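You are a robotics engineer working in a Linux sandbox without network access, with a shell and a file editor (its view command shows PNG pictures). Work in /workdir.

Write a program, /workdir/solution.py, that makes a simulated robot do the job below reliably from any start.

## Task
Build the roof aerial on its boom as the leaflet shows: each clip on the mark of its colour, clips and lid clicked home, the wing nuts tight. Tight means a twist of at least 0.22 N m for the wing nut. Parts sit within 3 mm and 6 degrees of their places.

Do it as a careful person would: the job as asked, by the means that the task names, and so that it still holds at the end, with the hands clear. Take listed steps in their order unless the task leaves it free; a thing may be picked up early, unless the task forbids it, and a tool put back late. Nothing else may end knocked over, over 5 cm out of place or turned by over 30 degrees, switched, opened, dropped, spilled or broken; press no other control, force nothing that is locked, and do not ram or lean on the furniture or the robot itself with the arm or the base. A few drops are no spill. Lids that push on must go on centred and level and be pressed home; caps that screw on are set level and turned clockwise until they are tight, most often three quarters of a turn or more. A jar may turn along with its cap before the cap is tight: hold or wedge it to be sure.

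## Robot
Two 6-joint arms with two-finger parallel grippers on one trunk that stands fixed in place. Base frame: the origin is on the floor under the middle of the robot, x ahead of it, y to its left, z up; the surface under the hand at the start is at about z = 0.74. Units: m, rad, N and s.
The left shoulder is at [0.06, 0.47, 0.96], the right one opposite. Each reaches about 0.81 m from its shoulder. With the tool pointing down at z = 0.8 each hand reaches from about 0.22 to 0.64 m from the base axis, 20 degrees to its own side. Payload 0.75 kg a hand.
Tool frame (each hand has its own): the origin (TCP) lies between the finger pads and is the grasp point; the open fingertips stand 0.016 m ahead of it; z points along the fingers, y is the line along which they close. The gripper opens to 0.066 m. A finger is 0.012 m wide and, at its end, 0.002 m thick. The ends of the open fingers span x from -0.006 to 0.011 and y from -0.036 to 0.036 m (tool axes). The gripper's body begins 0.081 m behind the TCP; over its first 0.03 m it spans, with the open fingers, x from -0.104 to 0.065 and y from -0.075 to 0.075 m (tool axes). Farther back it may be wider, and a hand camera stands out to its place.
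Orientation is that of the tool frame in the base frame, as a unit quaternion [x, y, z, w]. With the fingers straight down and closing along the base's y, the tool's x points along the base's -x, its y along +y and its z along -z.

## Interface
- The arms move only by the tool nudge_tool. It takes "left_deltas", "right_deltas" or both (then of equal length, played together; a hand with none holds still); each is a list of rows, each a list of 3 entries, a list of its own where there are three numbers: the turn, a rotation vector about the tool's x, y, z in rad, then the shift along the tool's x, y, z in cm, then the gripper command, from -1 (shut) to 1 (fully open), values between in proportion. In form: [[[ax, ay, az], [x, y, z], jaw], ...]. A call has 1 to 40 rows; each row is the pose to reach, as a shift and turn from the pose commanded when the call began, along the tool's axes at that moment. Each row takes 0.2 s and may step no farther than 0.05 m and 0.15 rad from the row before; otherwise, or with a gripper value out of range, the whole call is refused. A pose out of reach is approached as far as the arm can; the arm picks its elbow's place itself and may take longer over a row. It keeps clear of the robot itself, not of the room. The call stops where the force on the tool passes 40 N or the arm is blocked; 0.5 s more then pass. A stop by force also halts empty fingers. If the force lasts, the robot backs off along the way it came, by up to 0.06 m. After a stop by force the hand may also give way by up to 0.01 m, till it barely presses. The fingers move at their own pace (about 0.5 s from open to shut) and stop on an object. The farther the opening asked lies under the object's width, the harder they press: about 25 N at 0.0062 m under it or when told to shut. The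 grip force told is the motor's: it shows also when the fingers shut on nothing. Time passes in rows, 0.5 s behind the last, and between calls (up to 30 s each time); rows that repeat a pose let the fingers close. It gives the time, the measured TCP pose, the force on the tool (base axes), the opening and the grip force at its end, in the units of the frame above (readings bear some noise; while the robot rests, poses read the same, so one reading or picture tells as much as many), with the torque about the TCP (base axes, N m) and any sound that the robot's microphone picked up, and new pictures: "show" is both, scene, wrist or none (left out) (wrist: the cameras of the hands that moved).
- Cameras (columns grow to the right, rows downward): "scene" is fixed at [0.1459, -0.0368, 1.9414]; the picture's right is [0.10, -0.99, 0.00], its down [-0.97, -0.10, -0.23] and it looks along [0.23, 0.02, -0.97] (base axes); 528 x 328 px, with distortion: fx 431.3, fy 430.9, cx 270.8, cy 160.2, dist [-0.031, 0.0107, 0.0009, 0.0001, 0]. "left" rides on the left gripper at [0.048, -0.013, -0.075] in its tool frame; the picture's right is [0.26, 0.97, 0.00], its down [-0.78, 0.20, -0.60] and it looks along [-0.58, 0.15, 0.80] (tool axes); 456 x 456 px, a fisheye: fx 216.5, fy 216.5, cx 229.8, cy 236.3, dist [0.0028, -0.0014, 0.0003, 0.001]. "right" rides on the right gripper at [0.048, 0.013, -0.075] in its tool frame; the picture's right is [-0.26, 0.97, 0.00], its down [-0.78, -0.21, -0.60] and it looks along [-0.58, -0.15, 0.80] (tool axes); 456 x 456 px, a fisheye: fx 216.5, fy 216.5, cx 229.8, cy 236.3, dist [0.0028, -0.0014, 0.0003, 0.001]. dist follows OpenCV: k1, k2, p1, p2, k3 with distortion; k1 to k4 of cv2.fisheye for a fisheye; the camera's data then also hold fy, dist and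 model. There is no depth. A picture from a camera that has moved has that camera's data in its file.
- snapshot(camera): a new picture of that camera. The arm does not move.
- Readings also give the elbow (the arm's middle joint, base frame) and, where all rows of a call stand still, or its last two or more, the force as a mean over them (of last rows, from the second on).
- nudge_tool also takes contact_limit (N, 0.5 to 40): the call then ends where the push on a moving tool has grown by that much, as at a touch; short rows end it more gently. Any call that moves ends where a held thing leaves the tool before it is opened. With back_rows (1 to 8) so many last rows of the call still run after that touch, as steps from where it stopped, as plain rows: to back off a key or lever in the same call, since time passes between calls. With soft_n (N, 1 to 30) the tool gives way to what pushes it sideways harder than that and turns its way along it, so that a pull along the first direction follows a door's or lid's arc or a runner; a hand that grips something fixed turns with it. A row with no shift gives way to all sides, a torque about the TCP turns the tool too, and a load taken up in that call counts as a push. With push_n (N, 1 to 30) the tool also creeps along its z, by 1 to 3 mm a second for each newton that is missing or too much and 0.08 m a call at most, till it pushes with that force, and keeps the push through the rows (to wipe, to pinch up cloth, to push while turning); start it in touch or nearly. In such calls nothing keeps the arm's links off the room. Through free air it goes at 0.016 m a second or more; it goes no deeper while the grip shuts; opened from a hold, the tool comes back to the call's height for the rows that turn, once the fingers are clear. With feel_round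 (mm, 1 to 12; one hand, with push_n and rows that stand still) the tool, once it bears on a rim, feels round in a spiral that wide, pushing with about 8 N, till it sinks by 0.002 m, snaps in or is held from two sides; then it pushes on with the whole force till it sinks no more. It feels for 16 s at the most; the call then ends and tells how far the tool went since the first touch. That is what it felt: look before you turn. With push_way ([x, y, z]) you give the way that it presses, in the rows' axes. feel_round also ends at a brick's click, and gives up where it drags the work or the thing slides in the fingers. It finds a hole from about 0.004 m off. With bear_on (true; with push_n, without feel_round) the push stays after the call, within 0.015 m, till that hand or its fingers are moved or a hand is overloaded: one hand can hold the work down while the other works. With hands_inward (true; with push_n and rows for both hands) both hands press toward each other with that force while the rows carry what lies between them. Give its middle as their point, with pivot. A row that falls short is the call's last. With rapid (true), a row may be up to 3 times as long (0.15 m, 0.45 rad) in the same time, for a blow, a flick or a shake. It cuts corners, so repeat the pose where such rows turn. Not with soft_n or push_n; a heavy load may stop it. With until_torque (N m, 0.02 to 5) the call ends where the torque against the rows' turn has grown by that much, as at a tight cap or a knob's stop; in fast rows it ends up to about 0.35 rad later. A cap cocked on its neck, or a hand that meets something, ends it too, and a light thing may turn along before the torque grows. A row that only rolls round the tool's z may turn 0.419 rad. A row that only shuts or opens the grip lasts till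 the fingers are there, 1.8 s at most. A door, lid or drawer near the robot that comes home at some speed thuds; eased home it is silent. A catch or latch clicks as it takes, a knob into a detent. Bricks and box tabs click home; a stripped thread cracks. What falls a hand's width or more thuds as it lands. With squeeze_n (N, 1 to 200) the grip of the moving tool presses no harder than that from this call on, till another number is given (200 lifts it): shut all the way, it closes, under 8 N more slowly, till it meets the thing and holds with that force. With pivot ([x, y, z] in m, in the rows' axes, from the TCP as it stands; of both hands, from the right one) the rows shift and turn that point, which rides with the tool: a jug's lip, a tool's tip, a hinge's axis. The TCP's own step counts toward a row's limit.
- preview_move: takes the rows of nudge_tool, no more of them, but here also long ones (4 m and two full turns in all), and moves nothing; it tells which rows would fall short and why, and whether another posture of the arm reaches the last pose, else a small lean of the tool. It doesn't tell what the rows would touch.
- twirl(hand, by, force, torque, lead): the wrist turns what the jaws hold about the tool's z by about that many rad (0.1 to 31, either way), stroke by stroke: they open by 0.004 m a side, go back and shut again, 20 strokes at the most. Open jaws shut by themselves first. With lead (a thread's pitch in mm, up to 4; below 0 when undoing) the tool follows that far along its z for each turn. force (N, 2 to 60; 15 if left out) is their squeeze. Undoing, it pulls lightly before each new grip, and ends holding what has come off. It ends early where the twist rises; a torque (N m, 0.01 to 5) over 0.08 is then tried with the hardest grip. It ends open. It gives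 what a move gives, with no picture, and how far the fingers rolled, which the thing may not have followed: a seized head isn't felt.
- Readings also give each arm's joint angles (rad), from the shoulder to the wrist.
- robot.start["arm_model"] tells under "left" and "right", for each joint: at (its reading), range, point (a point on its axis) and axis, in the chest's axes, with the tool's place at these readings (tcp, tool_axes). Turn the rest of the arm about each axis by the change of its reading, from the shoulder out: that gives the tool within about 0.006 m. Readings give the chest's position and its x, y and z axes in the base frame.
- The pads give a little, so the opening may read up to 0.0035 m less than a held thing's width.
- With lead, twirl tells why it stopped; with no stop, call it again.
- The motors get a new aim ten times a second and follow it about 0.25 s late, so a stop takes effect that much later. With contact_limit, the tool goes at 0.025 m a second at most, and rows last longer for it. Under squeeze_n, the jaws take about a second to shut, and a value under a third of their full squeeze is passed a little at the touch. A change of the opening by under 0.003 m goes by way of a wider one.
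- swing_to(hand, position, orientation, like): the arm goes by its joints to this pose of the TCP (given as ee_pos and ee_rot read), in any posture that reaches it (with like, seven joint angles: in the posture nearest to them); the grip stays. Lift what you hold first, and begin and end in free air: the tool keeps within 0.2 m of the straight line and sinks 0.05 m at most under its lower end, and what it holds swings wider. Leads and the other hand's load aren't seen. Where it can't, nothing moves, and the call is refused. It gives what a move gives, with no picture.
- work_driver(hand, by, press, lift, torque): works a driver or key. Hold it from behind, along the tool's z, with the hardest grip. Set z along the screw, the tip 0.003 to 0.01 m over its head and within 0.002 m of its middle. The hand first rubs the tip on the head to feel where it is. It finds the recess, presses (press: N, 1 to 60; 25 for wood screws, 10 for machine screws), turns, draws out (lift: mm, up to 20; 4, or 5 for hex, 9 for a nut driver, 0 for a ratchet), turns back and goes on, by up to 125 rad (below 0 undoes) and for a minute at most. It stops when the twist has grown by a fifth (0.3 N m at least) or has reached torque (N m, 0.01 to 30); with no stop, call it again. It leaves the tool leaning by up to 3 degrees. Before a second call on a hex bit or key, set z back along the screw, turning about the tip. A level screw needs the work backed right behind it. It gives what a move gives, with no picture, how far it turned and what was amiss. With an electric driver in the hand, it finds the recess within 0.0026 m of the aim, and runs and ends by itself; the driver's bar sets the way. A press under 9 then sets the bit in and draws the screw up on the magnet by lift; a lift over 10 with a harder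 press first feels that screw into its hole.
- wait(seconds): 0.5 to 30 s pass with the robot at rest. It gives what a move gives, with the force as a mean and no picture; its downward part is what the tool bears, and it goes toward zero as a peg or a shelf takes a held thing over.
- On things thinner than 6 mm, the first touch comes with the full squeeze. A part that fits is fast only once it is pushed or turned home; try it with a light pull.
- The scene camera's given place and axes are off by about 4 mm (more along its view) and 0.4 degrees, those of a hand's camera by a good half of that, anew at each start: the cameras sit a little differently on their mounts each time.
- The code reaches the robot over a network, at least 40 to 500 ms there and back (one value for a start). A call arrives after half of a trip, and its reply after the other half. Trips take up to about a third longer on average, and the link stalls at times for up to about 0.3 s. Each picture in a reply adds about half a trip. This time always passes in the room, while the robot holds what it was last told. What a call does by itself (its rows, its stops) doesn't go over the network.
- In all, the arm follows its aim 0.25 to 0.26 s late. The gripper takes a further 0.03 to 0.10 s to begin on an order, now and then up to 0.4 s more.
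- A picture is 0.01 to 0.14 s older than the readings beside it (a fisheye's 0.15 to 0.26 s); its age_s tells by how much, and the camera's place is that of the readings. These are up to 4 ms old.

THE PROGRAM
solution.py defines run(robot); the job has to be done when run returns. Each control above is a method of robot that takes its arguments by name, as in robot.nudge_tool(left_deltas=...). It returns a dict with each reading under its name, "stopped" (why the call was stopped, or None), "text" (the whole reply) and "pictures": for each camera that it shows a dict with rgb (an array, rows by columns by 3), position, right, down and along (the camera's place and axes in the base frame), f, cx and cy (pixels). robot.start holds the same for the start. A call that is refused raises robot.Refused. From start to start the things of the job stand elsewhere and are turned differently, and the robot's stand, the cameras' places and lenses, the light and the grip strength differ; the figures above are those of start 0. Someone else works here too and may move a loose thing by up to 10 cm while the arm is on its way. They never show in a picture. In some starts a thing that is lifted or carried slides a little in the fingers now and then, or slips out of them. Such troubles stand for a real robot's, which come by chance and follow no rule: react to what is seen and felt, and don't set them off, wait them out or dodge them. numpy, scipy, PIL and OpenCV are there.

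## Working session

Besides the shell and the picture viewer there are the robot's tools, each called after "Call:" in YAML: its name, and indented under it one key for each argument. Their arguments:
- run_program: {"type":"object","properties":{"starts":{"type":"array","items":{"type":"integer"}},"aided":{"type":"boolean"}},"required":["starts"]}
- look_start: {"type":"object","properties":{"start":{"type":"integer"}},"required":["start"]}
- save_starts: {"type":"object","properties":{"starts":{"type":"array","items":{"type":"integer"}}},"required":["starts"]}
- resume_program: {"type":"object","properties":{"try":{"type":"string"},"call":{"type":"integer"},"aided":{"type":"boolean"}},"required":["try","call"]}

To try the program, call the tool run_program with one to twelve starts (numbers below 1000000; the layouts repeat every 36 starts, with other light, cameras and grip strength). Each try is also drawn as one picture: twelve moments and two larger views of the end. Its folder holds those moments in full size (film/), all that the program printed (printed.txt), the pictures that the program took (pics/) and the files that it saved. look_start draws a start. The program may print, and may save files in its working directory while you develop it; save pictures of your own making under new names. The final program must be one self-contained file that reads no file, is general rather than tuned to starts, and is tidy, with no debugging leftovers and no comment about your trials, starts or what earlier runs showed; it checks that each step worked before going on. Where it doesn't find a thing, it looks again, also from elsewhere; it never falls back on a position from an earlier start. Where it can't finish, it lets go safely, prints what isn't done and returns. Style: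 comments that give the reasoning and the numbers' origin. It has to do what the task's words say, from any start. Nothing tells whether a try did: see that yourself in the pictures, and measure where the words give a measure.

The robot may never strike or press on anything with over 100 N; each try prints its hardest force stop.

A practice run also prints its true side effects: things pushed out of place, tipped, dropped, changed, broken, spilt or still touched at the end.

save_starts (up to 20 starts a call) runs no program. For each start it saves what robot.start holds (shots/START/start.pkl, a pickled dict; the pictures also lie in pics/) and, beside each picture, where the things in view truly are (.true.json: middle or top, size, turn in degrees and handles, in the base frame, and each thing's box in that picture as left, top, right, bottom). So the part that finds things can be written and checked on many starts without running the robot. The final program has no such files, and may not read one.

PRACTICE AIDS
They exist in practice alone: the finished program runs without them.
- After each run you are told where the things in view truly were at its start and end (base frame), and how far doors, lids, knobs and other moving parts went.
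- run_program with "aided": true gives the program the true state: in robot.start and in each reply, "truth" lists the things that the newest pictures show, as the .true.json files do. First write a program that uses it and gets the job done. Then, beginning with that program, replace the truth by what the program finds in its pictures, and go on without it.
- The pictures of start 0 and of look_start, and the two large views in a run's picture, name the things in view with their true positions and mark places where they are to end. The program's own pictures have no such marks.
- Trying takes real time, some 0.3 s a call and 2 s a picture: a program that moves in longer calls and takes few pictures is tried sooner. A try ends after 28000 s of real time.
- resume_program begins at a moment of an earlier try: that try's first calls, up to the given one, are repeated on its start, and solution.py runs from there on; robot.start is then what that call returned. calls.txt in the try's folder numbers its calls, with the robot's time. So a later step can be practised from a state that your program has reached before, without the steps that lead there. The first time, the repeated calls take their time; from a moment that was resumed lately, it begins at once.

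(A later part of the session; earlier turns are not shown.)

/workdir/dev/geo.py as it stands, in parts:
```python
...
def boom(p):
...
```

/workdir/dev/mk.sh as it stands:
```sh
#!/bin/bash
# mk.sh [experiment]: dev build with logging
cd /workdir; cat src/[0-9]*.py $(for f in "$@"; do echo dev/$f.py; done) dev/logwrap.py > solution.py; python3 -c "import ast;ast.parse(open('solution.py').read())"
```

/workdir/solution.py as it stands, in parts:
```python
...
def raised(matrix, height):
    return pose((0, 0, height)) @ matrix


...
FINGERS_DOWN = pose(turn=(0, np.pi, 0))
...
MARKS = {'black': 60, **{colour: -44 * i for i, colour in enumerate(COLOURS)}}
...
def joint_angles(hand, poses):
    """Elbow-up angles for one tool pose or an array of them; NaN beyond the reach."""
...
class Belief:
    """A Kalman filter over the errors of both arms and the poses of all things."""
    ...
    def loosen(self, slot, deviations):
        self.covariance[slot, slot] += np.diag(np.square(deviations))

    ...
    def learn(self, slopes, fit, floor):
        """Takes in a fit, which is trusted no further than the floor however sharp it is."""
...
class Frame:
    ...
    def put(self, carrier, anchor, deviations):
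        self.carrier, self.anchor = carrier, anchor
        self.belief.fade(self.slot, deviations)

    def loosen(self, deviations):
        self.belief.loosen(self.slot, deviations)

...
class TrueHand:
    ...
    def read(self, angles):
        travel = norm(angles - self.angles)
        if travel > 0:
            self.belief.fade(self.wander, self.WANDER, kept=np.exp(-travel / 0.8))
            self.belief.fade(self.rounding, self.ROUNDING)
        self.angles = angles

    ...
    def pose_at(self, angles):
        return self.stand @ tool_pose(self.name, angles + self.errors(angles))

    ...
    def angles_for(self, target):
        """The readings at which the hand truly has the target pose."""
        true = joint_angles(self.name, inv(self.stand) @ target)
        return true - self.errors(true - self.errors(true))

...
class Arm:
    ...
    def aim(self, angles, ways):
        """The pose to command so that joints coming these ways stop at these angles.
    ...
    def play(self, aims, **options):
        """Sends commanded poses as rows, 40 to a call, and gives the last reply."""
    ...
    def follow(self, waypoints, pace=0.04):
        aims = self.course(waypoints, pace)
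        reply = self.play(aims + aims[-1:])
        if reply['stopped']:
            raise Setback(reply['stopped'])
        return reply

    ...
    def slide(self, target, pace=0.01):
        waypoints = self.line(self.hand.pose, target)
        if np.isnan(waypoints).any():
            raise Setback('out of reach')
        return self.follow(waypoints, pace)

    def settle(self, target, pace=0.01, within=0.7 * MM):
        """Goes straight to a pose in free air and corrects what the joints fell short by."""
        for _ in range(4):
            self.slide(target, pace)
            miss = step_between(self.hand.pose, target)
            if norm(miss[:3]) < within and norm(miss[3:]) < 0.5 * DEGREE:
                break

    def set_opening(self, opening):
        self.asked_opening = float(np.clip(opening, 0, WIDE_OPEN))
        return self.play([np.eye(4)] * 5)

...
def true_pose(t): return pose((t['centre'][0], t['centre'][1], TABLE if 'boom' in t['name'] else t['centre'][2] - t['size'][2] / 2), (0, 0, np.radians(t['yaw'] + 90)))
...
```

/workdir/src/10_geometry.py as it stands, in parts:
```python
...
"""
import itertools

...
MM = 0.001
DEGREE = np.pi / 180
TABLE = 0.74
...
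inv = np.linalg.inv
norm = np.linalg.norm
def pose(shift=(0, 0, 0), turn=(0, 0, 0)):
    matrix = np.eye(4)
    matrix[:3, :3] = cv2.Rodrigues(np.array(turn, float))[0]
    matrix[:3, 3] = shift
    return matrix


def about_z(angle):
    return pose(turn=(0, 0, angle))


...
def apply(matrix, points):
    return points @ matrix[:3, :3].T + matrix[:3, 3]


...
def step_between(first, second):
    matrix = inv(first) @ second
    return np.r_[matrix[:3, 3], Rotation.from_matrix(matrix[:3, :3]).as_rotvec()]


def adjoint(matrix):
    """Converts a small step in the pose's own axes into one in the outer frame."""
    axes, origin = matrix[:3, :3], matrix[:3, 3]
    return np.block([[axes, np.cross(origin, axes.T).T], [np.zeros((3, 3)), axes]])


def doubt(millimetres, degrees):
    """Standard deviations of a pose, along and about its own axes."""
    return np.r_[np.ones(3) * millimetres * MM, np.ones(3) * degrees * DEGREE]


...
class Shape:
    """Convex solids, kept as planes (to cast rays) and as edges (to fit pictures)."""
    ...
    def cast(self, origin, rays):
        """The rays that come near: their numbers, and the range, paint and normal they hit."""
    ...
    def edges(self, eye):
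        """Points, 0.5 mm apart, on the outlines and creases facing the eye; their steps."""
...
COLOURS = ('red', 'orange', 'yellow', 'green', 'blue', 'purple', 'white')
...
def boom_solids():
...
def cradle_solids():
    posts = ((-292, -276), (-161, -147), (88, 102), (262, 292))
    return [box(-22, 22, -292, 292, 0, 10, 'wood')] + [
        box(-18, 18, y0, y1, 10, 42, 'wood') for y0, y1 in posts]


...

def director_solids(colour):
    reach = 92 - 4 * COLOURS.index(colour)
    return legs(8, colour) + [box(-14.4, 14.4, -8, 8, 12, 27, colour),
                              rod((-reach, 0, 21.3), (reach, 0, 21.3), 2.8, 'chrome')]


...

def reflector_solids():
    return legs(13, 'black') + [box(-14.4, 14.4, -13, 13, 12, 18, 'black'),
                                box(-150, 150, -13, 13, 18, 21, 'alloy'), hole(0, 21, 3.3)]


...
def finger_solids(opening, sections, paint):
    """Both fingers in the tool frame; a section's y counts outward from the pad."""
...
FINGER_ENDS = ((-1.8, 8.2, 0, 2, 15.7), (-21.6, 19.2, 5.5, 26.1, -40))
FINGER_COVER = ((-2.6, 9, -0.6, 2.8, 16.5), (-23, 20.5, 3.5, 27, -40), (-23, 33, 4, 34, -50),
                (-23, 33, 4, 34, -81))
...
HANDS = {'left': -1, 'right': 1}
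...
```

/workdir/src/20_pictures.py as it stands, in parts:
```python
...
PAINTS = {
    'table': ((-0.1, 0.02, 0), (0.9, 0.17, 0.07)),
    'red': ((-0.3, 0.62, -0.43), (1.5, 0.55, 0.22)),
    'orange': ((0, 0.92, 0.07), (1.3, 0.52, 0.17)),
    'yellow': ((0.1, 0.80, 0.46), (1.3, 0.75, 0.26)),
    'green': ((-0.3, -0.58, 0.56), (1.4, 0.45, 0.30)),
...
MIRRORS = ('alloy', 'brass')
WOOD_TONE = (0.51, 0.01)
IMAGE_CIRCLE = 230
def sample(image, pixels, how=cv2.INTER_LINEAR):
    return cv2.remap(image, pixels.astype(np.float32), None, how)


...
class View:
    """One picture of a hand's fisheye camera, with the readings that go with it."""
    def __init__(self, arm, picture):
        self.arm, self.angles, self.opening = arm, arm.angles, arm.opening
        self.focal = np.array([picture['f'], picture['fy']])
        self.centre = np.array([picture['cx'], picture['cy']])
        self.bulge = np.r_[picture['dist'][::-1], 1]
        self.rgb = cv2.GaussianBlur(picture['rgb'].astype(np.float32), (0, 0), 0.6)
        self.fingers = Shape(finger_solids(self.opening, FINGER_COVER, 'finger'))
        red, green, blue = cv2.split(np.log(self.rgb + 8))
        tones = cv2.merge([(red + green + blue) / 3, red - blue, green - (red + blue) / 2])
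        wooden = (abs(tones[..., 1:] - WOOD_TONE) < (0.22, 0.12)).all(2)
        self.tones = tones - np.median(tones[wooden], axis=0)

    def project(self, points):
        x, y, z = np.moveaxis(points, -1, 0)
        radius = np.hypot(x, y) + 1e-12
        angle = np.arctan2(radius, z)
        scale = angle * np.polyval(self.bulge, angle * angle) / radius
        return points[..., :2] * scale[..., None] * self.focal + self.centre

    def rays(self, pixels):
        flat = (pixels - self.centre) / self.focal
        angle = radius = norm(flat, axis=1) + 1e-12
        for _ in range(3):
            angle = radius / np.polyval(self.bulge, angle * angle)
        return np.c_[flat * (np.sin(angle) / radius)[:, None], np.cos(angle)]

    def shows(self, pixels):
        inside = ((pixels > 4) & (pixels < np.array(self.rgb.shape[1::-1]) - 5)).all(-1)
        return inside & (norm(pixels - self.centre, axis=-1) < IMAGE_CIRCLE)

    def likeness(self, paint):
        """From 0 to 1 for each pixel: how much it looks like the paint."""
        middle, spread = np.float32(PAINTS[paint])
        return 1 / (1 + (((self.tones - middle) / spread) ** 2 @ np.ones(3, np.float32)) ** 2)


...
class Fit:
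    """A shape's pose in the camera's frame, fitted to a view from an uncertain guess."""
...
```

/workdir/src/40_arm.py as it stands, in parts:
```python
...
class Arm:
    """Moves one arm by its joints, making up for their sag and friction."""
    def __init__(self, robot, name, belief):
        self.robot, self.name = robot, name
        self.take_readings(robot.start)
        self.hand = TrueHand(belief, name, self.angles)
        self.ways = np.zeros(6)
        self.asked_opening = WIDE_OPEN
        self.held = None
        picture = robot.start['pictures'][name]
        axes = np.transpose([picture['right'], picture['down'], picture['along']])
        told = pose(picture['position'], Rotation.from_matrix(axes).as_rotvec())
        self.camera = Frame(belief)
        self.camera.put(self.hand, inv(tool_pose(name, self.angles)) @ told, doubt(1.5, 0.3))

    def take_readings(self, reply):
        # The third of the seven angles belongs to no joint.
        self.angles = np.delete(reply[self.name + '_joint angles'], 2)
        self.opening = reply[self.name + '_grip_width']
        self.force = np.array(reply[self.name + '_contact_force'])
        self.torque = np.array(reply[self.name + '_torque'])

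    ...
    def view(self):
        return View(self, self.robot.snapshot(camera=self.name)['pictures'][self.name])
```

View /workdir/tmp/a.png

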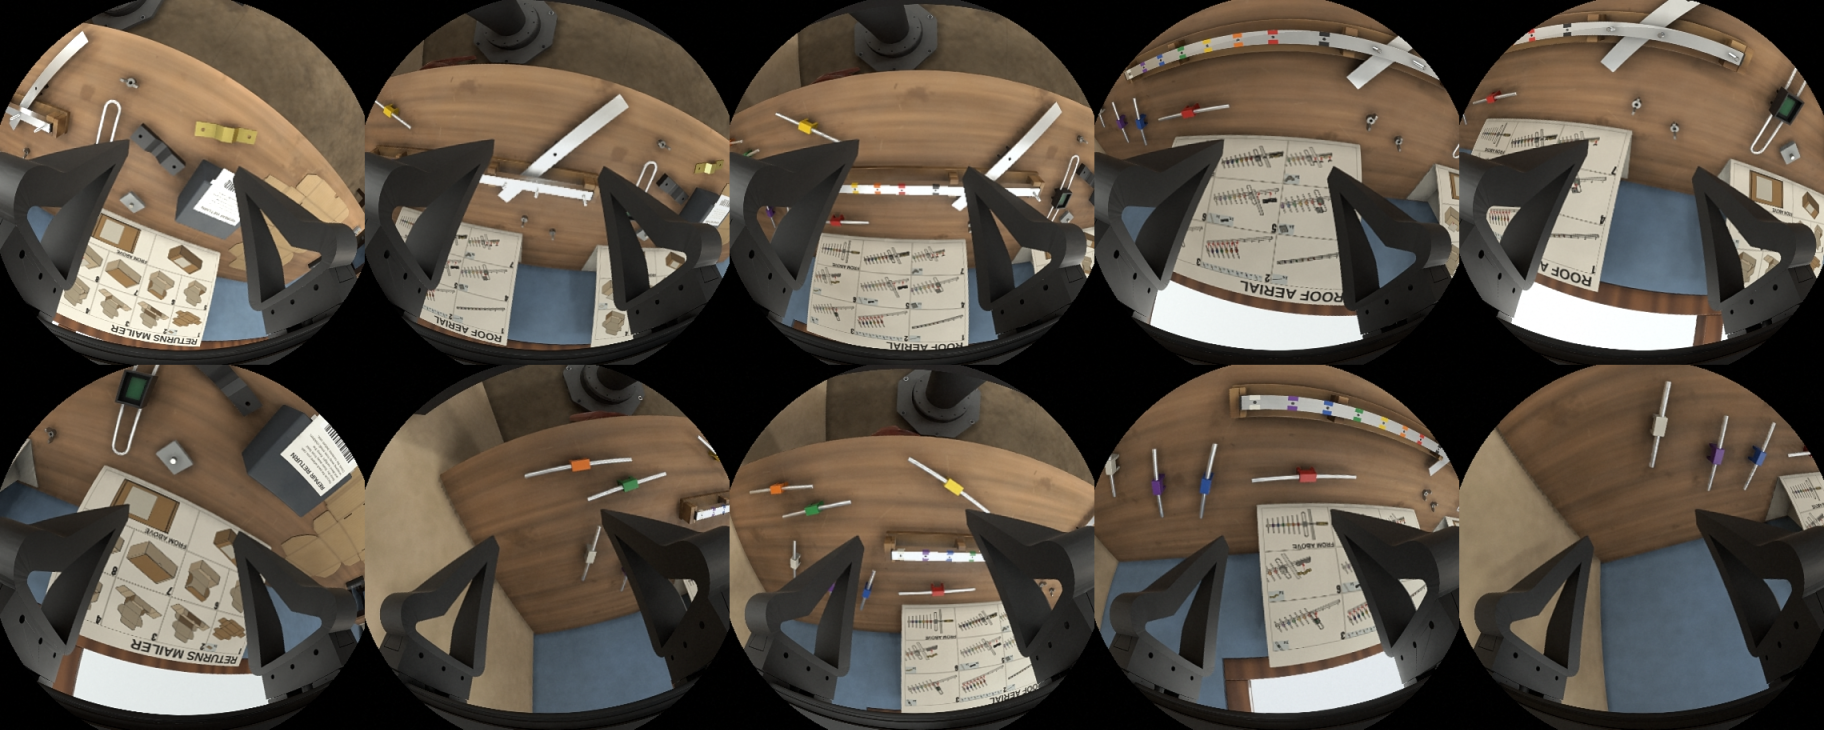

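```bash
cd /workdir/src && python3 - <<'E'
s=open('20_pictures.py').read()
old=s[s.index("        red, green, blue = cv2.split"):s.index("    def project")]
new='''        red, green, blue = cv2.split(np.log(self.rgb + 8))
        self.raw = cv2.merge([(red + green + blue) / 3, red - blue, green - (red + blue) / 2])
        arm.wood_hues.append(self.middle_tone(WOOD_HUE, (0.22, 0.12))[1:])

    def middle_tone(self, hue, spread):
        alike = (abs(self.raw[..., 1:] - hue) < spread).all(2)
        return np.median(self.raw[alike | ~alike.any()], axis=0)

    @functools.cached_property
    def tones(self):
        # The hue is pooled over the camera's pictures, as a tan wall may fill a single one.
        hue = np.median(self.arm.wood_hues, axis=0)
        return self.raw - np.r_[self.middle_tone(hue, (0.1, 0.04))[0], hue]

    @functools.cached_property
    def unhidden(self):
        """1 for the pixels that look past the fingers, else 0; cast at every fourth."""
        rows, columns = np.mgrid[2:self.rgb.shape[0]:4, 2:self.rgb.shape[1]:4]
        pixels = np.c_[columns.ravel(), rows.ravel()]
        ranges, _, _ = cast([(self.fingers, inv(self.arm.camera.local))], self.rays(pixels))
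        free = np.float32(np.isinf(ranges) & self.shows(pixels)).reshape(rows.shape)
        return cv2.resize(cv2.erode(free, None), self.rgb.shape[1::-1])

'''
s=s.replace(old,new).replace("WOOD_TONE =","WOOD_HUE =")
open('20_pictures.py','w').write(s)
s=open('10_geometry.py').read().replace("import itertools","import functools\nimport itertools");open('10_geometry.py','w').write(s)
s=open('40_arm.py').read().replace("        self.held = None\n","        self.held = None\n        self.wood_hues = []\n");open('40_arm.py','w').write(s)
E
cat > 50_room.py <<'E'
# ---------------------------------------------------------------- the table and its things

CELL = 2 * MM
GRID = np.moveaxis(np.mgrid[0.15:0.95:CELL, -0.85:0.95:CELL], 0, -1)
ON_TABLE = doubt((4, 4, 0.1), (0.1, 0.1, 6))
FIT_FLOOR = doubt(0.3, 0.15)


def cells(points):
    """Index into maps of the table; points beyond it get its border."""
    index = np.rint((points[..., :2] - GRID[0, 0]) / CELL).astype(int)
    return tuple(np.moveaxis(np.clip(index, 0, np.array(GRID.shape[:2]) - 1), -1, 0))


def widened(image, by):
    size = 2 * round(by / CELL) + 1
    return cv2.dilate(np.float32(image), cv2.getStructuringElement(cv2.MORPH_ELLIPSE, (size, size)))


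class Thing(Frame):
    def __init__(self, belief, name, solids):
        super().__init__(belief)
        self.name, self.shape = name, Shape(solids)
        self.found = False
        # Its upper and lower skin, by rays from far above and far below.
        low, high = self.shape.low + 0.1 * MM, self.shape.high
        flat = np.mgrid[low[0]:high[0]:1.3 * MM, low[1]:high[1]:1.3 * MM, 0:1].reshape(3, -1).T
        self.top, self.top_paints = self.skin(flat, np.array([0, 0, 50.0]))
        self.underside, _ = self.skin(flat, np.array([0, 0, -50.0]))

    def skin(self, flat, eye):
        chosen, ranges, paints, _ = self.shape.cast(eye, flat - eye)
        hit = np.isfinite(ranges)
        return eye + (flat - eye)[chosen[hit]] * ranges[hit, None], paints[hit]

    def stencils(self, turn):
        """Its top view, turned: for each paint a mask, and the ring of table around it."""
        half = int(norm(self.top[:, :2], axis=1).max() / CELL) + 8
        index = np.rint(apply(about_z(turn), self.top)[:, :2] / CELL).astype(int) + half
        masks = {paint: np.zeros((2 * half + 1,) * 2, np.float32) for paint in self.top_paints}
        for paint, mask in masks.items():
            mask[tuple(index[self.top_paints == paint].T)] = 1
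        whole = sum(masks.values()) > 0
        masks['table'] = widened(whole, 12 * MM) - widened(whole, 6 * MM)
        return {paint: mask / mask.sum() for paint, mask in masks.items() if paint in PAINTS}


def camera_pose(view):
    return view.arm.hand.pose_at(view.angles) @ view.arm.camera.local


def plan_view(views, paint, height, ground=GRID):
    """How much the level at this height looks like the paint, seen from above."""
    total, weights = 0, 1e-3
    level = np.float32(np.insert(ground, 2, TABLE + height, -1))
    for view in views:
        camera = np.float32(camera_pose(view))
        rays = level - camera[:3, 3]
        pixels = view.project(rays @ camera[:3, :3])
        # Steep looks count far more: slanting ones smear and hide things.
        weight = sample(view.unhidden, pixels) * (rays[..., 2] ** 2 / (rays ** 2).sum(-1)) ** 6
        total, weights = total + weight * sample(view.likeness(paint), pixels), weights + weight
    return total / weights


class Room:
    """The things on the table, as far as the pictures have shown them."""

    def __init__(self, belief, parts):
        self.belief, self.parts = belief, parts
        self.boom = Thing(belief, 'boom', boom_solids() + cradle_solids())

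    def things(self, but=None):
        return [thing for thing in [self.boom] + self.parts if thing.found and thing is not but]

    def fit(self, view, thing):
        """Fits a thing to a view, and gives how the fit hangs on the belief."""
        camera = view.arm.camera
        seen_from = inv(camera.pose)
        slopes = adjoint(inv(thing.pose)) @ (thing.slopes() - camera.slopes())
        others = [(other.shape, seen_from @ other.pose) for other in self.things(but=thing)]
        others.append((view.fingers, inv(camera.local)))
        # It searches wider than the filter believes, lest one bad fit lock out good ones.
        spread = 2 * self.belief.spread(slopes) + np.diag((2 * FIT_FLOOR) ** 2)
        return Fit(view, thing.shape, seen_from @ thing.pose, spread, others), slopes

    def observe(self, view, things):
        """Learns from where a view shows these things, and gives their fits."""
        view.arm.hand.read(view.angles)
        fits = {}
        for thing in things:
            fits[thing], slopes = self.fit(view, thing)
            if fits[thing].good:
                self.belief.learn(slopes, fits[thing], FIT_FLOOR)
        view.arm.hand.read(view.arm.angles)
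        return fits

    def observe_fingers(self, view):
        """The fingers' outline tells how the camera truly sits on the hand."""
        arm = view.arm
        slopes = adjoint(inv(arm.hand.pose)) @ (arm.hand.slopes() - arm.camera.slopes())
        shape = Shape(finger_solids(view.opening, FINGER_ENDS, 'pad'))
        roots = Shape(finger_solids(view.opening, FINGER_COVER[1:], 'finger'))
        guess = inv(arm.camera.local)
        fit = Fit(view, shape, guess, 2 * self.belief.spread(slopes), [(roots, guess)])
        if fit.good:
            self.belief.learn(slopes, fit, FIT_FLOOR)
        return fit

    def likely_places(self, thing, views, ground=GRID):
        """Upright poses on the table whose top view looks like the thing, the best first."""
        taken = np.zeros(GRID.shape[:2])
        for other in self.things(but=thing):
            taken[cells(apply(other.pose, other.top))] = 1
        free = 1 - widened(taken, 4 * MM)[cells(ground)]
        plans = {paint: free * plan_view(views, paint,
                                         thing.top[thing.top_paints == paint, 2].mean(), ground)
                 for paint in set(thing.top_paints) & PAINTS.keys()}
        table = np.maximum(plan_view(views, 'table', thing.top[:, 2].mean(), ground), 1 - free)
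        best, turns = np.zeros((2,) + table.shape)
        # All parts look the same after half a turn; the boom does not.
        for turn in np.arange(0, 360 if thing is self.boom else 180, 5) * DEGREE:
            stencils = thing.stencils(turn)
            ring = stencils['table']
            shares = [np.maximum(cv2.filter2D(plan, -1, stencils[paint] - ring), 0.02)
                      for paint, plan in plans.items()]
            score = np.prod(shares, axis=0) ** (1 / len(shares)) * cv2.filter2D(table, -1, ring)
            turns[score > best] = turn
            best = np.maximum(best, score)
        while best.max() > 0.06:
            cell = np.unravel_index(best.argmax(), best.shape)
            yield best[cell], pose((*ground[cell], TABLE), (0, 0, turns[cell]))
            best[norm(ground - ground[cell], axis=-1) < 0.025] = 0

    def find(self, thing, views, ground=GRID):
        """Looks for a thing all over the ground, and confirms it by its edges."""
        thing.found = False
        for score, place in itertools.islice(self.likely_places(thing, views, ground), 4):
            thing.put(None, place, ON_TABLE)
            nearest = sorted(views, key=lambda view: norm((camera_pose(view) - place)[:3, 3]))
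            fits = [self.observe(view, [thing])[thing] for view in nearest[:4]]
            print(thing.name, '%.2f' % score, [(round(float(f.support), 2), round(float(f.contrast), 2)) for f in fits])
            if any(fit.good for fit in fits):
                thing.found = True
                break
        return thing.found


E
cat > ../dev/rp.py <<'E'
import os;os.environ['OPENBLAS_NUM_THREADS']='1'
import sys,json;sys.path[:0]=['/workdir','/workdir/dev']
import solution
from solution import *
from cam import things as truth0
class Replay:
    class Refused(Exception): pass
    def __init__(s,run): s.L=pickle.load(open(f'/workdir/runs/{run}/log.pkl','rb'));s.start=s.L[0][2];s.i=0
    def __getattr__(s,name):
        def f(**kw):
            s.i+=1;assert s.L[s.i][0]==name,(s.i,name,s.L[s.i][0]);return s.L[s.i][2]
        return f
def err(th,T):
    c=[true_pose(t) for t in T if th.name.rstrip(' 123') in t['name']];d=min((step_between(p,th.pose) for p in c),key=lambda d:norm(d[:3]))
    return np.r_[min(((th.pose-p)[:2,3] for p in c),key=norm)*1e3,(d[5]/DEGREE+90)%180-90]
def draw(view,fits,k=2,roi=None):
    im=cv2.resize((255*(np.clip(view.rgb[...,::-1],0,255)/255.)**.7).astype(np.uint8),None,fx=k,fy=k,interpolation=cv2.INTER_CUBIC)
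    for f in fits:
        if hasattr(f,'outline'):
            for x,y in f.outline.pixels(f.place): cv2.circle(im,(int(((x+.5)*k-.5)*8),int(((y+.5)*k-.5)*8)),5,(0,255,0) if f.good else (0,0,255),-1,cv2.LINE_AA,3)
    return im if roi is None else im[roi[1]*k:roi[3]*k,roi[0]*k:roi[2]*k]
def sheet(ims,cols,name='a.png'):
    ims=list(ims)
    while len(ims)%cols: ims.append(np.zeros_like(ims[0]))
    cv2.imwrite('/workdir/tmp/'+name,np.vstack([np.hstack(ims[i:i+cols]) for i in range(0,len(ims),cols)]))
E
cat > ../dev/t1.py <<'E'
from rp import *
run=sys.argv[1];robot=Replay(run);T=truth0(int(run.split('start')[1])%36)
belief=Belief();arms=[Arm(robot,h,belief) for h in HANDS];V=[]
for n,k,o in robot.L[1:]:
    if n=='snapshot':
        (h,p),=o['pictures'].items();V.append(View(arms[h=='right'],p))
    else:
        for a in arms:a.take_readings(o);a.hand.read(a.angles)
t0=time.time()
parts=[Thing(belief,c+' director',director_solids(c)) for c in COLOURS]+[Thing(belief,n,globals()[n+'_solids']()) for n in('reflector','dipole','saddle','strap','lid','nut','nut','nut')]
room=Room(belief,parts);print('t',time.time()-t0)
for a in arms:
    print([round(float(room.observe_fingers(v).support),2) for v in V if v.arm is a],belief.values[a.camera.slot]*1e3)
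b=room.boom
s,p=next(room.likely_places(b,[V[3]]));b.put(None,p,doubt((20,20,.1),(.05,.05,4)));b.found=True;print(s,err(b,T),'t',time.time()-t0)
I=[]
for v in sorted(V,key=lambda v:norm((camera_pose(v)-p)[:3,3])):
    f=room.observe(v,[b])[b];print(V.index(v),f.in_sight and len(f.outline.points),'%.2f %.2f'%(f.support,f.contrast),err(b,T),belief.values[v.arm.hand.offset]*1e3);I.append(draw(v,[f],1))
sheet(I[:8],4);print('t',time.time()-t0)
for th in parts: room.find(th,V);print('    ',err(th,T))
print('t',time.time()-t0)
cv2.imwrite('/workdir/tmp/b.png',np.vstack([plan_view(V,p,z)[::-1,::-1]*255 for p,z in(('table',0),('steel',.014))]))
E
cd ..; dev/mk.sh x1; python3 dev/t1.py 009_start33
```

```text
t 0.31633472442626953
[0.78, 0.81, 0.72, 0.85, 0.86, 0.76, 0.88, 0.81] [-0.3  0.1  0.6 -1.1  4.9  0.2]
[0.84, 0.86, 0.87, 0.87, 0.96, 0.92] [ 0.1 -2.5 -0.3  1.8  4.1  1.1]Traceback (most recent call last):
  File "/workdir/dev/t1.py", line 15, in <module>
    s,p=next(room.likely_places(b,[V[3]]));b.put(None,p,doubt((20,20,.1),(.05,.05,4)));b.found=True;print(s,err(b,T),'t',time.time()-t0)
        ~~~~^^^^^^^^^^^^^^^^^^^^^^^^^^^^^^
StopIteration
```

```bash
cd /workdir && python3 - <<'E'
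s=open('src/50_room.py').read()
s=s.replace("def likely_places(self, thing, views, ground=GRID):","def likely_places(self, thing, views, ground=GRID, slack=0):")
s=s.replace("        table = np.maximum(plan_view","        plans = {paint: widened(plan, slack) for paint, plan in plans.items()}\n        table = np.maximum(plan_view")
open('src/50_room.py','w').write(s)
s=open('dev/t1.py').read()
s=s.replace("s,p=next(room.likely_places(b,[V[3]]));","C=[next(room.likely_places(b,[v],GRID[50:300,200:700],8*MM),(0,None)) for v in V if abs(camera_pose(v)[1,3])<.22];print([c[0] for c in C]);s,p=max(C,key=lambda c:c[0]);")
open('dev/t1.py','w').write(s)
E
dev/mk.sh x1; python3 dev/t1.py 009_start33
```

```text
t 0.3307223320007324
[0.78, 0.81, 0.72, 0.85, 0.86, 0.76, 0.88, 0.81] [-0.3  0.1  0.6 -1.1  4.9  0.2]
[0.84, 0.86, 0.87, 0.87, 0.96, 0.92] [ 0.1 -2.5 -0.3  1.8  4.1  1.1]
[0, np.float64(0.23172107338905334), np.float64(0.06767809391021729), np.float64(0.21179887652397156)]
0.23172107338905334 [13. 18. -5.] t 39.77880096435547
4 495 1.00 0.56 [-1.7 -8.3 -1.6] [ -6.6  -1.3  -1.   65.  -11.4   8.9]
5 288 0.99 0.50 [-1.8 -7.2 -0.9] [-7.3 -1.3 -0.4 61.2 -7.9 21.1]
3 274 0.99 0.40 [-5.1 -6.4 -0.9] [-7.8 -1.7  1.3 65.4 -0.9 20. ]
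2 159 0.91 0.38 [-5.4 -7.1 -0.8] [-7.   0.2 -0.5 65.4 -0.4 22.9]
11 416 0.99 0.54 [-1.6 -1.4 -0.3] [-10.4  -1.4   2.4  32.3  12.6  17. ]
6 73 1.00 0.51 [-1.  -1.8 -0.3] [-15.3   0.9  -0.   63.2  -2.6  22.7]
10 221 0.95 0.31 [-1.9 -2.7 -0.4] [-14.7  -0.9  -2.3  38.   18.9  11.7]
1 87 0.90 0.37 [-1.7 -3.4 -0.4] [-13.7   3.4  -1.4  63.4  -2.4  23.1]
12 93 0.92 0.50 [-0.6 -2.6 -0.3] [-14.4   0.3  -1.6  33.8  13.7  10.7]
7 False 0.00 0.00 [-0.6 -2.6 -0.3] [-15.5   3.6  -1.2  63.2  -2.8  23.2]
9 False 0.00 0.00 [-0.6 -2.6 -0.3] [-14.4   0.3  -1.6  33.8  13.7  10.7]
0 70 0.99 0.39 [-0.4 -2.7 -0.3] [-15.2   3.4  -1.3  62.3  -3.1  23.4]
13 False 0.00 0.00 [-0.4 -2.7 -0.3] [-14.6   0.3  -1.6  33.7  13.6  10.7]
8 78 0.94 0.31 [-0.2 -2.3 -0.3] [-12.2   1.   -1.9  30.5  12.1  14. ]
t 41.73893618583679
red director 0.58 [(0.97, 0.59), (0.92, 0.68), (0.93, 0.54), (0.99, 0.64)]
     [-1.5 -3.7 -0.8]
orange director 0.74 [(0.0, 0.0), (0.97, 0.62), (0.0, 0.0), (0.95, 0.65)]
     [-3.  -1.5 -0.3]
yellow director 0.68 [(0.0, 0.0), (0.99, 0.57), (0.0, 0.0), (0.0, 0.0)]
     [-1.8 -1.7 -0.2]
green director 0.74 [(0.0, 0.0), (0.0, 0.0), (0.96, 0.68), (0.0, 0.0)]
     [-3.5 -2.2 -1. ]
blue director 0.68 [(0.84, 0.59), (0.88, 0.62), (0.87, 0.6), (0.89, 0.59)]
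     [-2.8 -2.3  0.2]
purple director 0.72 [(0.8, 0.62), (0.84, 0.57), (0.84, 0.7), (0.92, 0.58)]
     [-2.6 -2.7 -0.3]
white director 0.81 [(0.92, 0.54), (0.95, 0.63), (0.76, 0.51), (0.81, 0.74)]
     [-2.7 -2.4 -0.6]
reflector 0.62 [(1.0, 0.85), (0.0, 0.0), (0.96, 0.67), (1.0, 0.83)]
     [-1.9 -1.5  0. ]
dipole 0.65 [(0.94, 0.69), (0.98, 0.6), (0.92, 0.59), (0.86, 0.54)]
     [ 0.3 -1.2  0.2]
saddle 0.73 [(0.94, 0.64), (0.92, 0.58), (0.99, 0.32), (0.94, 0.13)]
     [-0.6 -1.5 -0.1]
strap 0.81 [(0.0, 0.0), (0.98, 0.64), (0.0, 0.0), (0.95, 0.58)]
     [-0.2 -0.9  0.2]
lid 0.85 [(0.82, 0.53), (1.0, 0.5), (0.91, 0.32), (1.0, 0.4)]
     [ 0.4 -1.3 -0.1]
nut 0.71 [(0.0, 0.0), (0.95, 0.64), (0.0, 0.0), (0.96, 0.63)]
     [-0.4 -1.  -0.7]
nut 0.62 [(0.95, 0.44), (0.94, 0.38), (0.93, 0.35), (0.92, 0.21)]
     [-0.3 -2.9 -1.3]
nut 0.61 [(1.0, 0.45), (1.0, 0.36), (0.94, 0.38), (0.84, 0.38)]
     [-1.2 -2.9 -0.4]
t 73.46512722969055[ WARN:0@74.399] global loadsave.cpp:1063 imwrite_ Unsupported depth image for selected encoder is fallbacked to CV_8U.
```

```bash
cd /workdir && python3 - <<'E'
s=open('src/50_room.py').read()
s=s.replace("""        masks = {paint: np.zeros((2 * half + 1,) * 2, np.float32) for paint in self.top_paints}
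""","""        masks = {paint: np.zeros((2 * half + 1,) * 2, np.float32) for paint in self.patches}
""").replace("mask[tuple(index[self.top_paints == paint].T)] = 1","mask[tuple(index[self.patches[paint]].T)] = 1")
s=s.replace("""        self.top, self.top_paints = self.skin(flat, np.array([0, 0, 50.0]))
""","""        self.top, paints = self.skin(flat, np.array([0, 0, 50.0]))
        self.patches = {paint: paints == paint for paint in np.unique(paints)}
""")
s=s.replace("""        plans = {paint: free * plan_view(views, paint,
                                         thing.top[thing.top_paints == paint, 2].mean(), ground)
                 for paint in set(thing.top_paints) & PAINTS.keys()}""","""        plans = {paint: free * plan_view(views, paint, thing.top[patch, 2].mean(), ground)
                 for paint, patch in thing.patches.items() if paint in PAINTS}""")
s=s.replace("""            nearest = sorted(views, key=lambda view: norm((camera_pose(view) - place)[:3, 3]))
            fits = [self.observe(view, [thing])[thing] for view in nearest[:4]]""","""            fits = [self.observe(view, [thing])[thing] for view in best_views(views, place)[:4]]""")
old=s[s.index("def plan_view"):s.index("class Room")]
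new='''def sightings(view, points):
    """The pixels of a map of points, and their worth: slanting looks smear and hide things."""
    camera = np.float32(camera_pose(view))
    rays = np.float32(points) - camera[:3, 3]
    pixels = view.project(rays @ camera[:3, :3])
    steepness = rays[..., 2] ** 2 / (rays ** 2 @ np.ones(3, np.float32))
    return pixels, sample(view.unhidden, pixels) * steepness ** 6


def best_views(views, place):
    return sorted(views, key=lambda view: -sightings(view, [[place[:3, 3]]])[1].item())


def plan_view(views, paint, height, ground=GRID):
    """How much the level at this height looks like the paint, seen from above."""
    total, weights = 0, 1e-3
    level = np.insert(ground, 2, TABLE + height, -1)
    for view in views:
        pixels, weight = sightings(view, level)
        total, weights = total + weight * sample(view.likeness(paint), pixels), weights + weight
    return total / weights


'''
s=s.replace(old,new)
open('src/50_room.py','w').write(s)
s=open('src/20_pictures.py').read()
s=s.replace("self.focal = np.array(","self.focal = np.float32(").replace("self.centre = np.array(","self.centre = np.float32(").replace("self.bulge = np.r_[picture['dist'][::-1], 1]","self.bulge = np.float32([*picture['dist'][::-1], 1])")
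open('src/20_pictures.py','w').write(s)
E
dev/mk.sh x1; for s in 11 17; do python3 dev/t1.py 009_start$s > tmp/o$s.txt 2>&1 & done; wait; python3 dev/t1.py 009_start2 >tmp/o2.txt 2>&1; for s in 11 17 2; do grep -v '^[0-9]* [0-9F]' tmp/o$s.txt | sed 's/\[(.*//; s/np.float64//g; s/ director//' | tr -s '\n ' ' '; echo; done
```

```text
[ WARN:0@55.392] global loadsave.cpp:1063 imwrite_ Unsupported depth image for selected encoder is fallbacked to CV_8U. t 0.4023597240447998 [0.93, 0.9, 0.94, 0.88, 0.88, 0.79, 0.8, 0.72] [-0.8 2.5 -0.2 -1.9 -0.4 6. ] [0.92, 0.93, 0.93, 0.84, 0.86, 0.86] [-1.1 -1.6 0.6 4.1 -1.3 -0.6] [0, (0.3265814483165741), (0.07901070266962051), (0.1750495284795761)] 0.3265814483165741 [13. 10. 0.] t 24.208706617355347 t 26.308123350143433 red 0.77 [-1.9 -2.7 0.1] orange 0.56 [-1.8 -4.6 0.3] yellow 0.69 [-2.7 -4.8 -0.4] green 0.78 [-2.5 -4.7 0.2] blue 0.36 [-4.4 -4.3 -0.3] purple 0.80 [-2.8 -4.3 -0.5] white 0.82 [-3.7 -4.2 -0.8] reflector 0.79 [-2.4 -5.7 -0.5] dipole 0.68 [-1.4 -5.7 -0.2] saddle 0.81 [ 0.2 -4.8 -0.4] strap 0.80 [-0.1 -5.9 -0.2] lid 0.89 [-2.2 -4.7 -0. ] nut 0.75 [-0.6 -4.4 0.3] nut 0.75 [-1.6 -4.2 -0.5] nut 0.69 [-1.7 -5.5 -0.9] t 54.61459040641785 
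[ WARN:0@53.935] global loadsave.cpp:1063 imwrite_ Unsupported depth image for selected encoder is fallbacked to CV_8U. t 0.3768346309661865 [0.91, 0.89, 0.93, 0.85, 0.77, 0.78, 0.85, 0.88] [ 1.1 2. 3. -0.4 3.5 1.6] [0.98, 0.99, 0.98, 0.75, 0.87, 0.87] [ 1.1 -0.4 0.2 3.1 3.5 -1.4] [0, (0.14017236232757568), (0.09273116290569305), (0.27954548597335815)] 0.27954548597335815 [13. 2. 0.] t 23.65256953239441 t 25.553072690963745 red 0.76 [-8.5 1. -0.3] orange 0.76 [-9.4 -0.7 -0.1] yellow 0.71 [-9.5 -0. -0. ] green 0.75 [-9.3 -0.6 0.3] blue 0.67 [-8.8 0.4 -0.5] purple 0.83 [-9.1 -1. 0.4] white 0.77 [-9.8 -0.1 0.2] reflector 0.65 [-10.3 -0.7 0. ] dipole 0.71 [-9. -1. -0.3] saddle 0.77 [-10.6 -1.3 -0.1] strap 0.81 [-9.7 -1. -0.2] lid 0.85 [-10. -0.6 0.1] nut 0.73 [-10.4 -1. -1.1] nut 0.73 [-10.3 -0.4 0.5] nut 0.66 [-9.7 -0.8 0.5] t 53.13909959793091 
[ WARN:0@50.842] global loadsave.cpp:1063 imwrite_ Unsupported depth image for selected encoder is fallbacked to CV_8U. t 0.2058887481689453 [0.72, 0.71, 0.7, 0.78, 0.89, 0.86, 0.84, 0.96] [-0.4 0.7 1.4 0.2 3.7 -2. ] [0.94, 0.93, 0.98, 0.83, 0.84, 0.82] [ 2.9 0.9 -0.3 1.5 -0.1 6.5] [0, (0.4992828667163849), (0.06501134485006332), (0.24387113749980927)] 0.4992828667163849 [ 1. -10. 5.] t 22.182034730911255 t 24.150737762451172 red 0.72 [-1.2 2.3 -0.2] orange 0.77 [-0.6 1.9 0.4] yellow 0.55 [-1.4 1.8 0.2] green 0.77 [-0.1 1.3 0.4] blue 0.46 [-2.8 3. 0.4] purple 0.75 [-1.7 1.2 0.6] white 0.80 [-2. 1.6 0.4] reflector 0.85 [-4.5 1.8 0.5] dipole 0.74 [-3.4 2.5 0.1] saddle 0.77 [-6.1 2.3 0.2] strap 0.70 [-6.3 3.8 0.3] lid 0.81 [-4.5 3.2 0.9] nut 0.75 [-6. 2.3 0.7] nut 0.73 [-4.7 2.3 1.1] nut 0.66 [-3.8 2.3 -0.3] t 50.13084101676941 
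```

View /workdir/tmp/b.png

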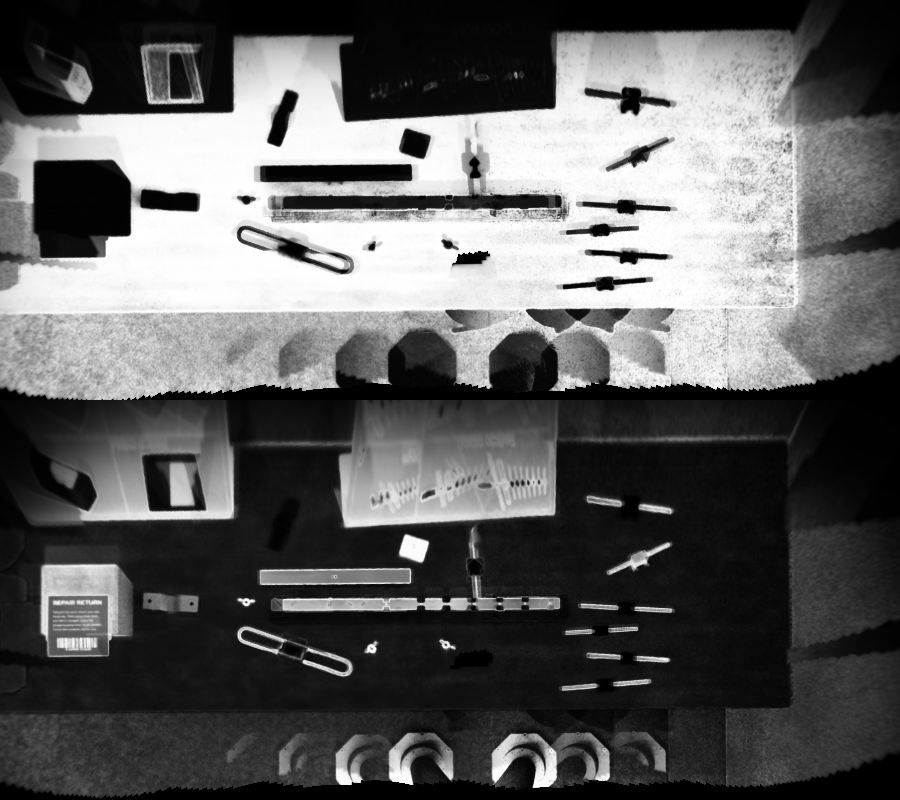

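```bash
cd /workdir
cat > dev/xa.py <<'E'
def setup(robot):
    global belief, arms, room, P
    belief = Belief(); arms = {h: Arm(robot, h, belief) for h in HANDS}
    P = {c: Thing(belief, c + ' director', director_solids(c)) for c in COLOURS}
    P.update({n: Thing(belief, n.rstrip('123'), globals()[n.rstrip('123') + '_solids']()) for n in ('reflector', 'dipole', 'saddle', 'strap', 'lid', 'nut1', 'nut2', 'nut3')})
    room = Room(belief, list(P.values())); V = []
    for a in arms.values(): a.set_opening(1); a.slide(raised(a.hand.pose, max(0, .9 - a.hand.pose[2, 3]))); park(a)
    robot.snapshot(camera='scene')
    T = list(robot.truth)
    for th in [room.boom] + room.parts:
        t = next((t for t in T if t['name'].endswith(th.name)), None)
        if t: T.remove(t); th.put(None, true_pose(t), doubt((.5, .5, .3), (.05, .05, .4))); th.found = True
    for a in arms.values():
        if a.name not in USE: continue
        for x, y, yaw in ((.4, .3, .5), (.47, .14, -.5)):
            a.follow([joint_angles(a.name, pose((x, -y * HANDS[a.name], .95), (0, 0, yaw)) @ FINGERS_DOWN)]); v = a.view(); room.observe_fingers(v); room.observe(v, room.things())
        park(a)
def park(a): a.follow([joint_angles(a.name, pose((0.3, -0.47 * HANDS[a.name], 1.0)) @ FINGERS_DOWN)])
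def tr(th):
    t = min((t for t in LOG.truth if t['name'].endswith(th.name)), key=lambda t: norm(t['centre'] - th.pose[:3, 3]))
    c = apply(th.pose, (th.shape.low + th.shape.high) / 2)
    return 'true', np.array(t['centre']) * 1e3, t['yaw'], t['tilt'], 'est', c * 1e3, '%.1f %.1f' % (np.arctan2(th.pose[1, 0], th.pose[0, 0]) / DEGREE - 90, np.arccos(th.pose[2, 2]) / DEGREE)
def look(a, th, tag):
    f = room.observe(a.view(), room.things())
    print(len(LOG.log) - 1, tag, 'boom %.2f part %.2f %.2f' % (f[room.boom].support, f[th].support, f[th].contrast), *tr(th))
def fine(q): return (q > [-2, -1, .65, -1.5, .25, -2.9]).all() and (q < [2, 1.17, 2.6, 1.5, 2.1, 2.9]).all()
def pick(a, th, seat, yaw, floor, width, pitches=(0, 10, -10, 20, -20, 30, -30, 40, -40)):
    C = []
    for pitch in pitches:
        for fl in (0, np.pi):
            for sy in (0, np.pi):
                p = pitch * DEGREE; g = pose((0, 0, (floor + 6 * np.cos(p) + 7 * abs(np.sin(p))) * MM), (0, 0, yaw + fl)) @ pose(turn=(0, p, 0)) @ FINGERS_DOWN @ pose((-1.5 * MM, 0, -10 * MM))
                Q = [a.hand.angles_for(raised(m @ g, h)) for m in (th.pose, room.boom.pose @ seat @ about_z(sy)) for h in (0, .06)]
                if all(map(fine, Q)): C.append((abs(pitch) + abs(Q[2][5]), g, seat @ about_z(sy), pitch))
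    _, g, seat, pitch = min(C, key=lambda c: c[0]); print('---', th.name, 'pitch', pitch)
    a.asked_opening = min(.066, (width + 18) * MM)
    a.follow([a.hand.angles_for(raised(th.pose @ g, .1))]); a.settle(raised(th.pose @ g, .03), .03, .002); look(a, th, 'over')
    a.settle(raised(th.pose @ g, .02)); a.settle(th.pose @ g); print('miss', step_between(th.pose @ g, a.hand.pose) * 1e3)
    o = a.set_opening(0); th.put(a.hand, inv(a.hand.pose) @ th.pose, doubt(1.5, (1.5, 3, 1.5)))
    a.slide(raised(a.hand.pose, .11), .02); look(a, th, 'held %.1f' % (a.opening * 1e3))
    return seat
def goal(th, seat, h): return raised(room.boom.pose @ seat, h * MM) @ inv(th.local)
def bring(a, th, seat, h):
    a.follow([a.hand.angles_for(goal(th, seat, h + 40))]); a.settle(goal(th, seat, h + 6)); th.loosen(doubt(.5, 1)); look(a, th, 'above')
    a.settle(goal(th, seat, h)); look(a, th, 'near')
def sound(o): return [(k, v) for k, v in o.items() if 'sound' in k or 'hear' in k] or ''
def state(a, th, seat, o):
    d = step_between(room.boom.pose @ seat, th.pose)
    return (th.pose - room.boom.pose @ seat)[:3, 3] * 1e3, d[3:] / DEGREE, 'F', a.force, sound(o), o['stopped'] or ''
def lower(a, th, seat, depths=(4, 8, 12, 16, 20, 25, 30), limit=30):
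    o = a.slide(goal(th, seat, 0), .004); print('  down', *state(a, th, seat, o))
    base = last = a.aim(a.angles, a.ways)
    for d in depths:
        new = raised(base, -d * MM); o = a.play([last, new, new]); last = new; print('  +%d' % d, *state(a, th, seat, o))
        if sound(o) or o['stopped'] or a.force[2] > limit: break
    if not o['stopped']: o = a.play([last, raised(last, d * MM * .8)]); print('  ease', *state(a, th, seat, o))
def release(a, th, width):
    a.set_opening((width + 10) * MM); th.put(room.boom, inv(room.boom.pose) @ th.pose, doubt(2, 3)); a.slide(raised(a.hand.pose, .04)); look(a, th, 'left'); a.slide(raised(a.hand.pose, .04), .04)
def at(y, z): return pose((0, y * MM, z * MM))
E
cat > dev/x2.py <<'E'
USE = ('left', 'right')
def run(robot):
    setup(robot); a = arms['right']
    for c in ('purple',):
        th = P[c]; seat = pick(a, th, at(MARKS[c], 36), 0, 14.5, 16); bring(a, th, seat, 15); lower(a, th, seat); release(a, th, 16)
    park(a); a = arms['left']
    for n, seat, yaw, floor, w, h in (('dipole', at(60, 36), 0, 20, 40, 15), ('lid', at(60, 66), 0, 7.5, 40, 9), ('saddle', at(222, 48), np.pi / 2, 1.5, 32, 30), ('reflector', at(122, 36), 0, 13.5, 26, 21), ('strap', at(222, 64), np.pi / 2, 5, 26, 14)):
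        th = P[n]; seat = pick(a, th, seat, yaw, floor, w); bring(a, th, seat, h); lower(a, th, seat, limit=30 if n in ('dipole', 'lid') else 15); release(a, th, w)
E
dev/mk.sh xa x2
```

```text
(no output)
```

Call:
run_program:
  starts: [0]
  aided: true

```text
start 0: the program ran to its end; ended at 134 s after 87 calls; force stops 1, the hardest at 50 N; side effects: ae dipole is still touched; picture: runs/010_start0/film.png
truly, at the start (base frame, m): flat reflector middle [0.34, 0.206, 0.75], turned -15.0 degrees; mast saddle middle [0.536, 0.501, 0.748], turned -5.0 degrees; mast strap middle [0.4, 0.517, 0.747], turned -169.0 degrees; red director middle [0.552, -0.362, 0.753], turned -3.0 degrees; orange director middle [0.327, -0.193, 0.753], turned -11.0 degrees; yellow director middle [0.658, -0.227, 0.753], turned 104.0 degrees; green director middle [0.557, -0.101, 0.753], turned -151.0 degrees; blue director middle [0.675, -0.367, 0.753], turned 54.0 degrees; purple director middle [0.397, -0.181, 0.753], turned 178.0 degrees; white director middle [0.452, -0.434, 0.753], turned 122.0 degrees; folded dipole middle [0.525, 0.422, 0.758], turned -84.0 degrees; dipole lid middle [0.568, 0.16, 0.752], turned -131.0 degrees; wing nut middle [0.425, 0.25, 0.751], turned 122.0 degrees; wing nut middle [0.709, 0.36, 0.751], turned -36.0 degrees; wing nut middle [0.607, 0.555, 0.751], turned 47.0 degrees; aerial boom middle [0.485, 0.06, 0.792], turned -90.0 degrees
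truly, at the end (base frame, m): flat reflector middle [0.34, 0.206, 0.75], turned -15.0 degrees; mast saddle middle [0.536, 0.501, 0.748], turned -5.0 degrees; mast strap middle [0.4, 0.517, 0.747], turned -169.0 degrees; red director middle [0.552, -0.362, 0.753], turned -3.0 degrees; orange director middle [0.327, -0.193, 0.753], turned -11.0 degrees; yellow director middle [0.658, -0.227, 0.753], turned 104.0 degrees; green director middle [0.557, -0.101, 0.753], turned -151.0 degrees; blue director middle [0.675, -0.367, 0.753], turned 54.0 degrees; purple director middle [0.486, -0.16, 0.791], turned -91.0 degrees; white director middle [0.452, -0.434, 0.753], turned 122.0 degrees; folded dipole middle [0.487, 0.12, 0.795], turned -90.0 degrees; dipole lid middle [0.568, 0.16, 0.752], turned -131.0 degrees; wing nut middle [0.425, 0.25, 0.751], turned 122.0 degrees; wing nut middle [0.709, 0.36, 0.751], turned -36.0 degrees; wing nut middle [0.607, 0.555, 0.751], turned 47.0 degrees; aerial boom middle [0.487, 0.06, 0.793], turned -90.0 degrees
--- purple director pitch 0
20 over boom 1.00 part 0.76 0.56 true [ 397. -181.  753.] 178.0 0 est [ 397.  -181.   752.9] -182.3 0.0
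miss [ 0.2 -1.5  0.5 -0.9 -2.7 -3.3]
31 held 14.9 boom 0.99 part 0.77 0.39 true [ 395. -181.  863.] 178.0 0 est [ 395.9 -181.2  862.5] -182.9 2.4
37 above boom 0.98 part 0.68 0.45 true [ 484. -162.  810.] -89.0 2 est [ 484.5 -161.   809.4] -87.9 0.6
42 near boom 0.98 part 0.65 0.46 true [ 484. -161.  806.] -91.0 1 est [ 484.6 -160.8  804.7] -90.0 0.2
  down [ 0.5 -0.5  0.6] [-0.  -0.   0.1] F [0.1 1.7 2.4]  
  +4 [ 0.5  0.  -1.5] [ 0.1 -0.1  0.1] F [-0.4  2.9  4. ] [('heard', 'snap')] 
  ease [ 0.5  0.  -1.5] [ 0.1 -0.1  0.1] F [-1.2  0.3  5.8]  
48 left boom 0.99 part 0.76 0.59 true [ 485. -160.  790.] -91.0 0 est [ 485.8 -160.1  788.4] -90.8 0.6
--- dipole pitch 0
53 over boom 0.72 part 0.95 0.55 true [525. 422. 758.] -84.0 0 est [525.1 422.7 757.9] -84.3 0.0
miss [-1.3 -0.2 -1.3 -2.2 -4.4  0.3]
64 held 39.4 boom 0.94 part 0.85 0.42 true [524. 422. 867.] -84.0 0 est [523.7 422.9 866.2] -84.4 1.5
70 above boom 0.97 part 0.80 0.48 true [485. 120. 816.] -89.0 1 est [486.  120.5 815.7] -89.7 1.5
75 near boom 0.97 part 0.81 0.49 true [485. 120. 809.] -89.0 0 est [485.3 120.5 808.6] -89.7 0.2
  down [-0.2 -0.3  0.4] [-0.2  0.  -0. ] F [ 1.8 -0.4  2.8]  
  +4 [-0.1 -0.3 -0.7] [-0.1 -0.1 -0.1] F [-3.4  4.3  6.3] [('heard', 'snap')] 
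  ease [ 0.2  0.1 -0.7] [-0.  -0.2 -0.2] F [-1.3  2.   7.1]  
81 left boom 0.95 part 0.89 0.48 true [485. 120. 794.] -90.0 0 est [485.3 120.  793.4] -89.7 0.7
--- lid pitch -10
a, th, 'over')
                                                            ~~~~~~~~^^^^^^^^^^^^^^^^^^^^^^^^^^^^^^^^^^^^^
  File "solution.py", line 783, in settle
    self.slide(target, pace)
    ~~~~~~~~~~^^^^^^^^^^^^^^
  File "solution.py", line 778, in slide
    return self.follow(waypoints, pace)
           ~~~~~~~~~~~^^^^^^^^^^^^^^^^^
  File "solution.py", line 765, in follow
    raise Setback(reply['stopped'])
<run_path>.Setback: stopped in row 3 (left hand): the force on the tool passed its limit at 50 N (the readings are from after the stop); the commanded pose is now the measured one

calls 88 pics 18 cpu 7
```

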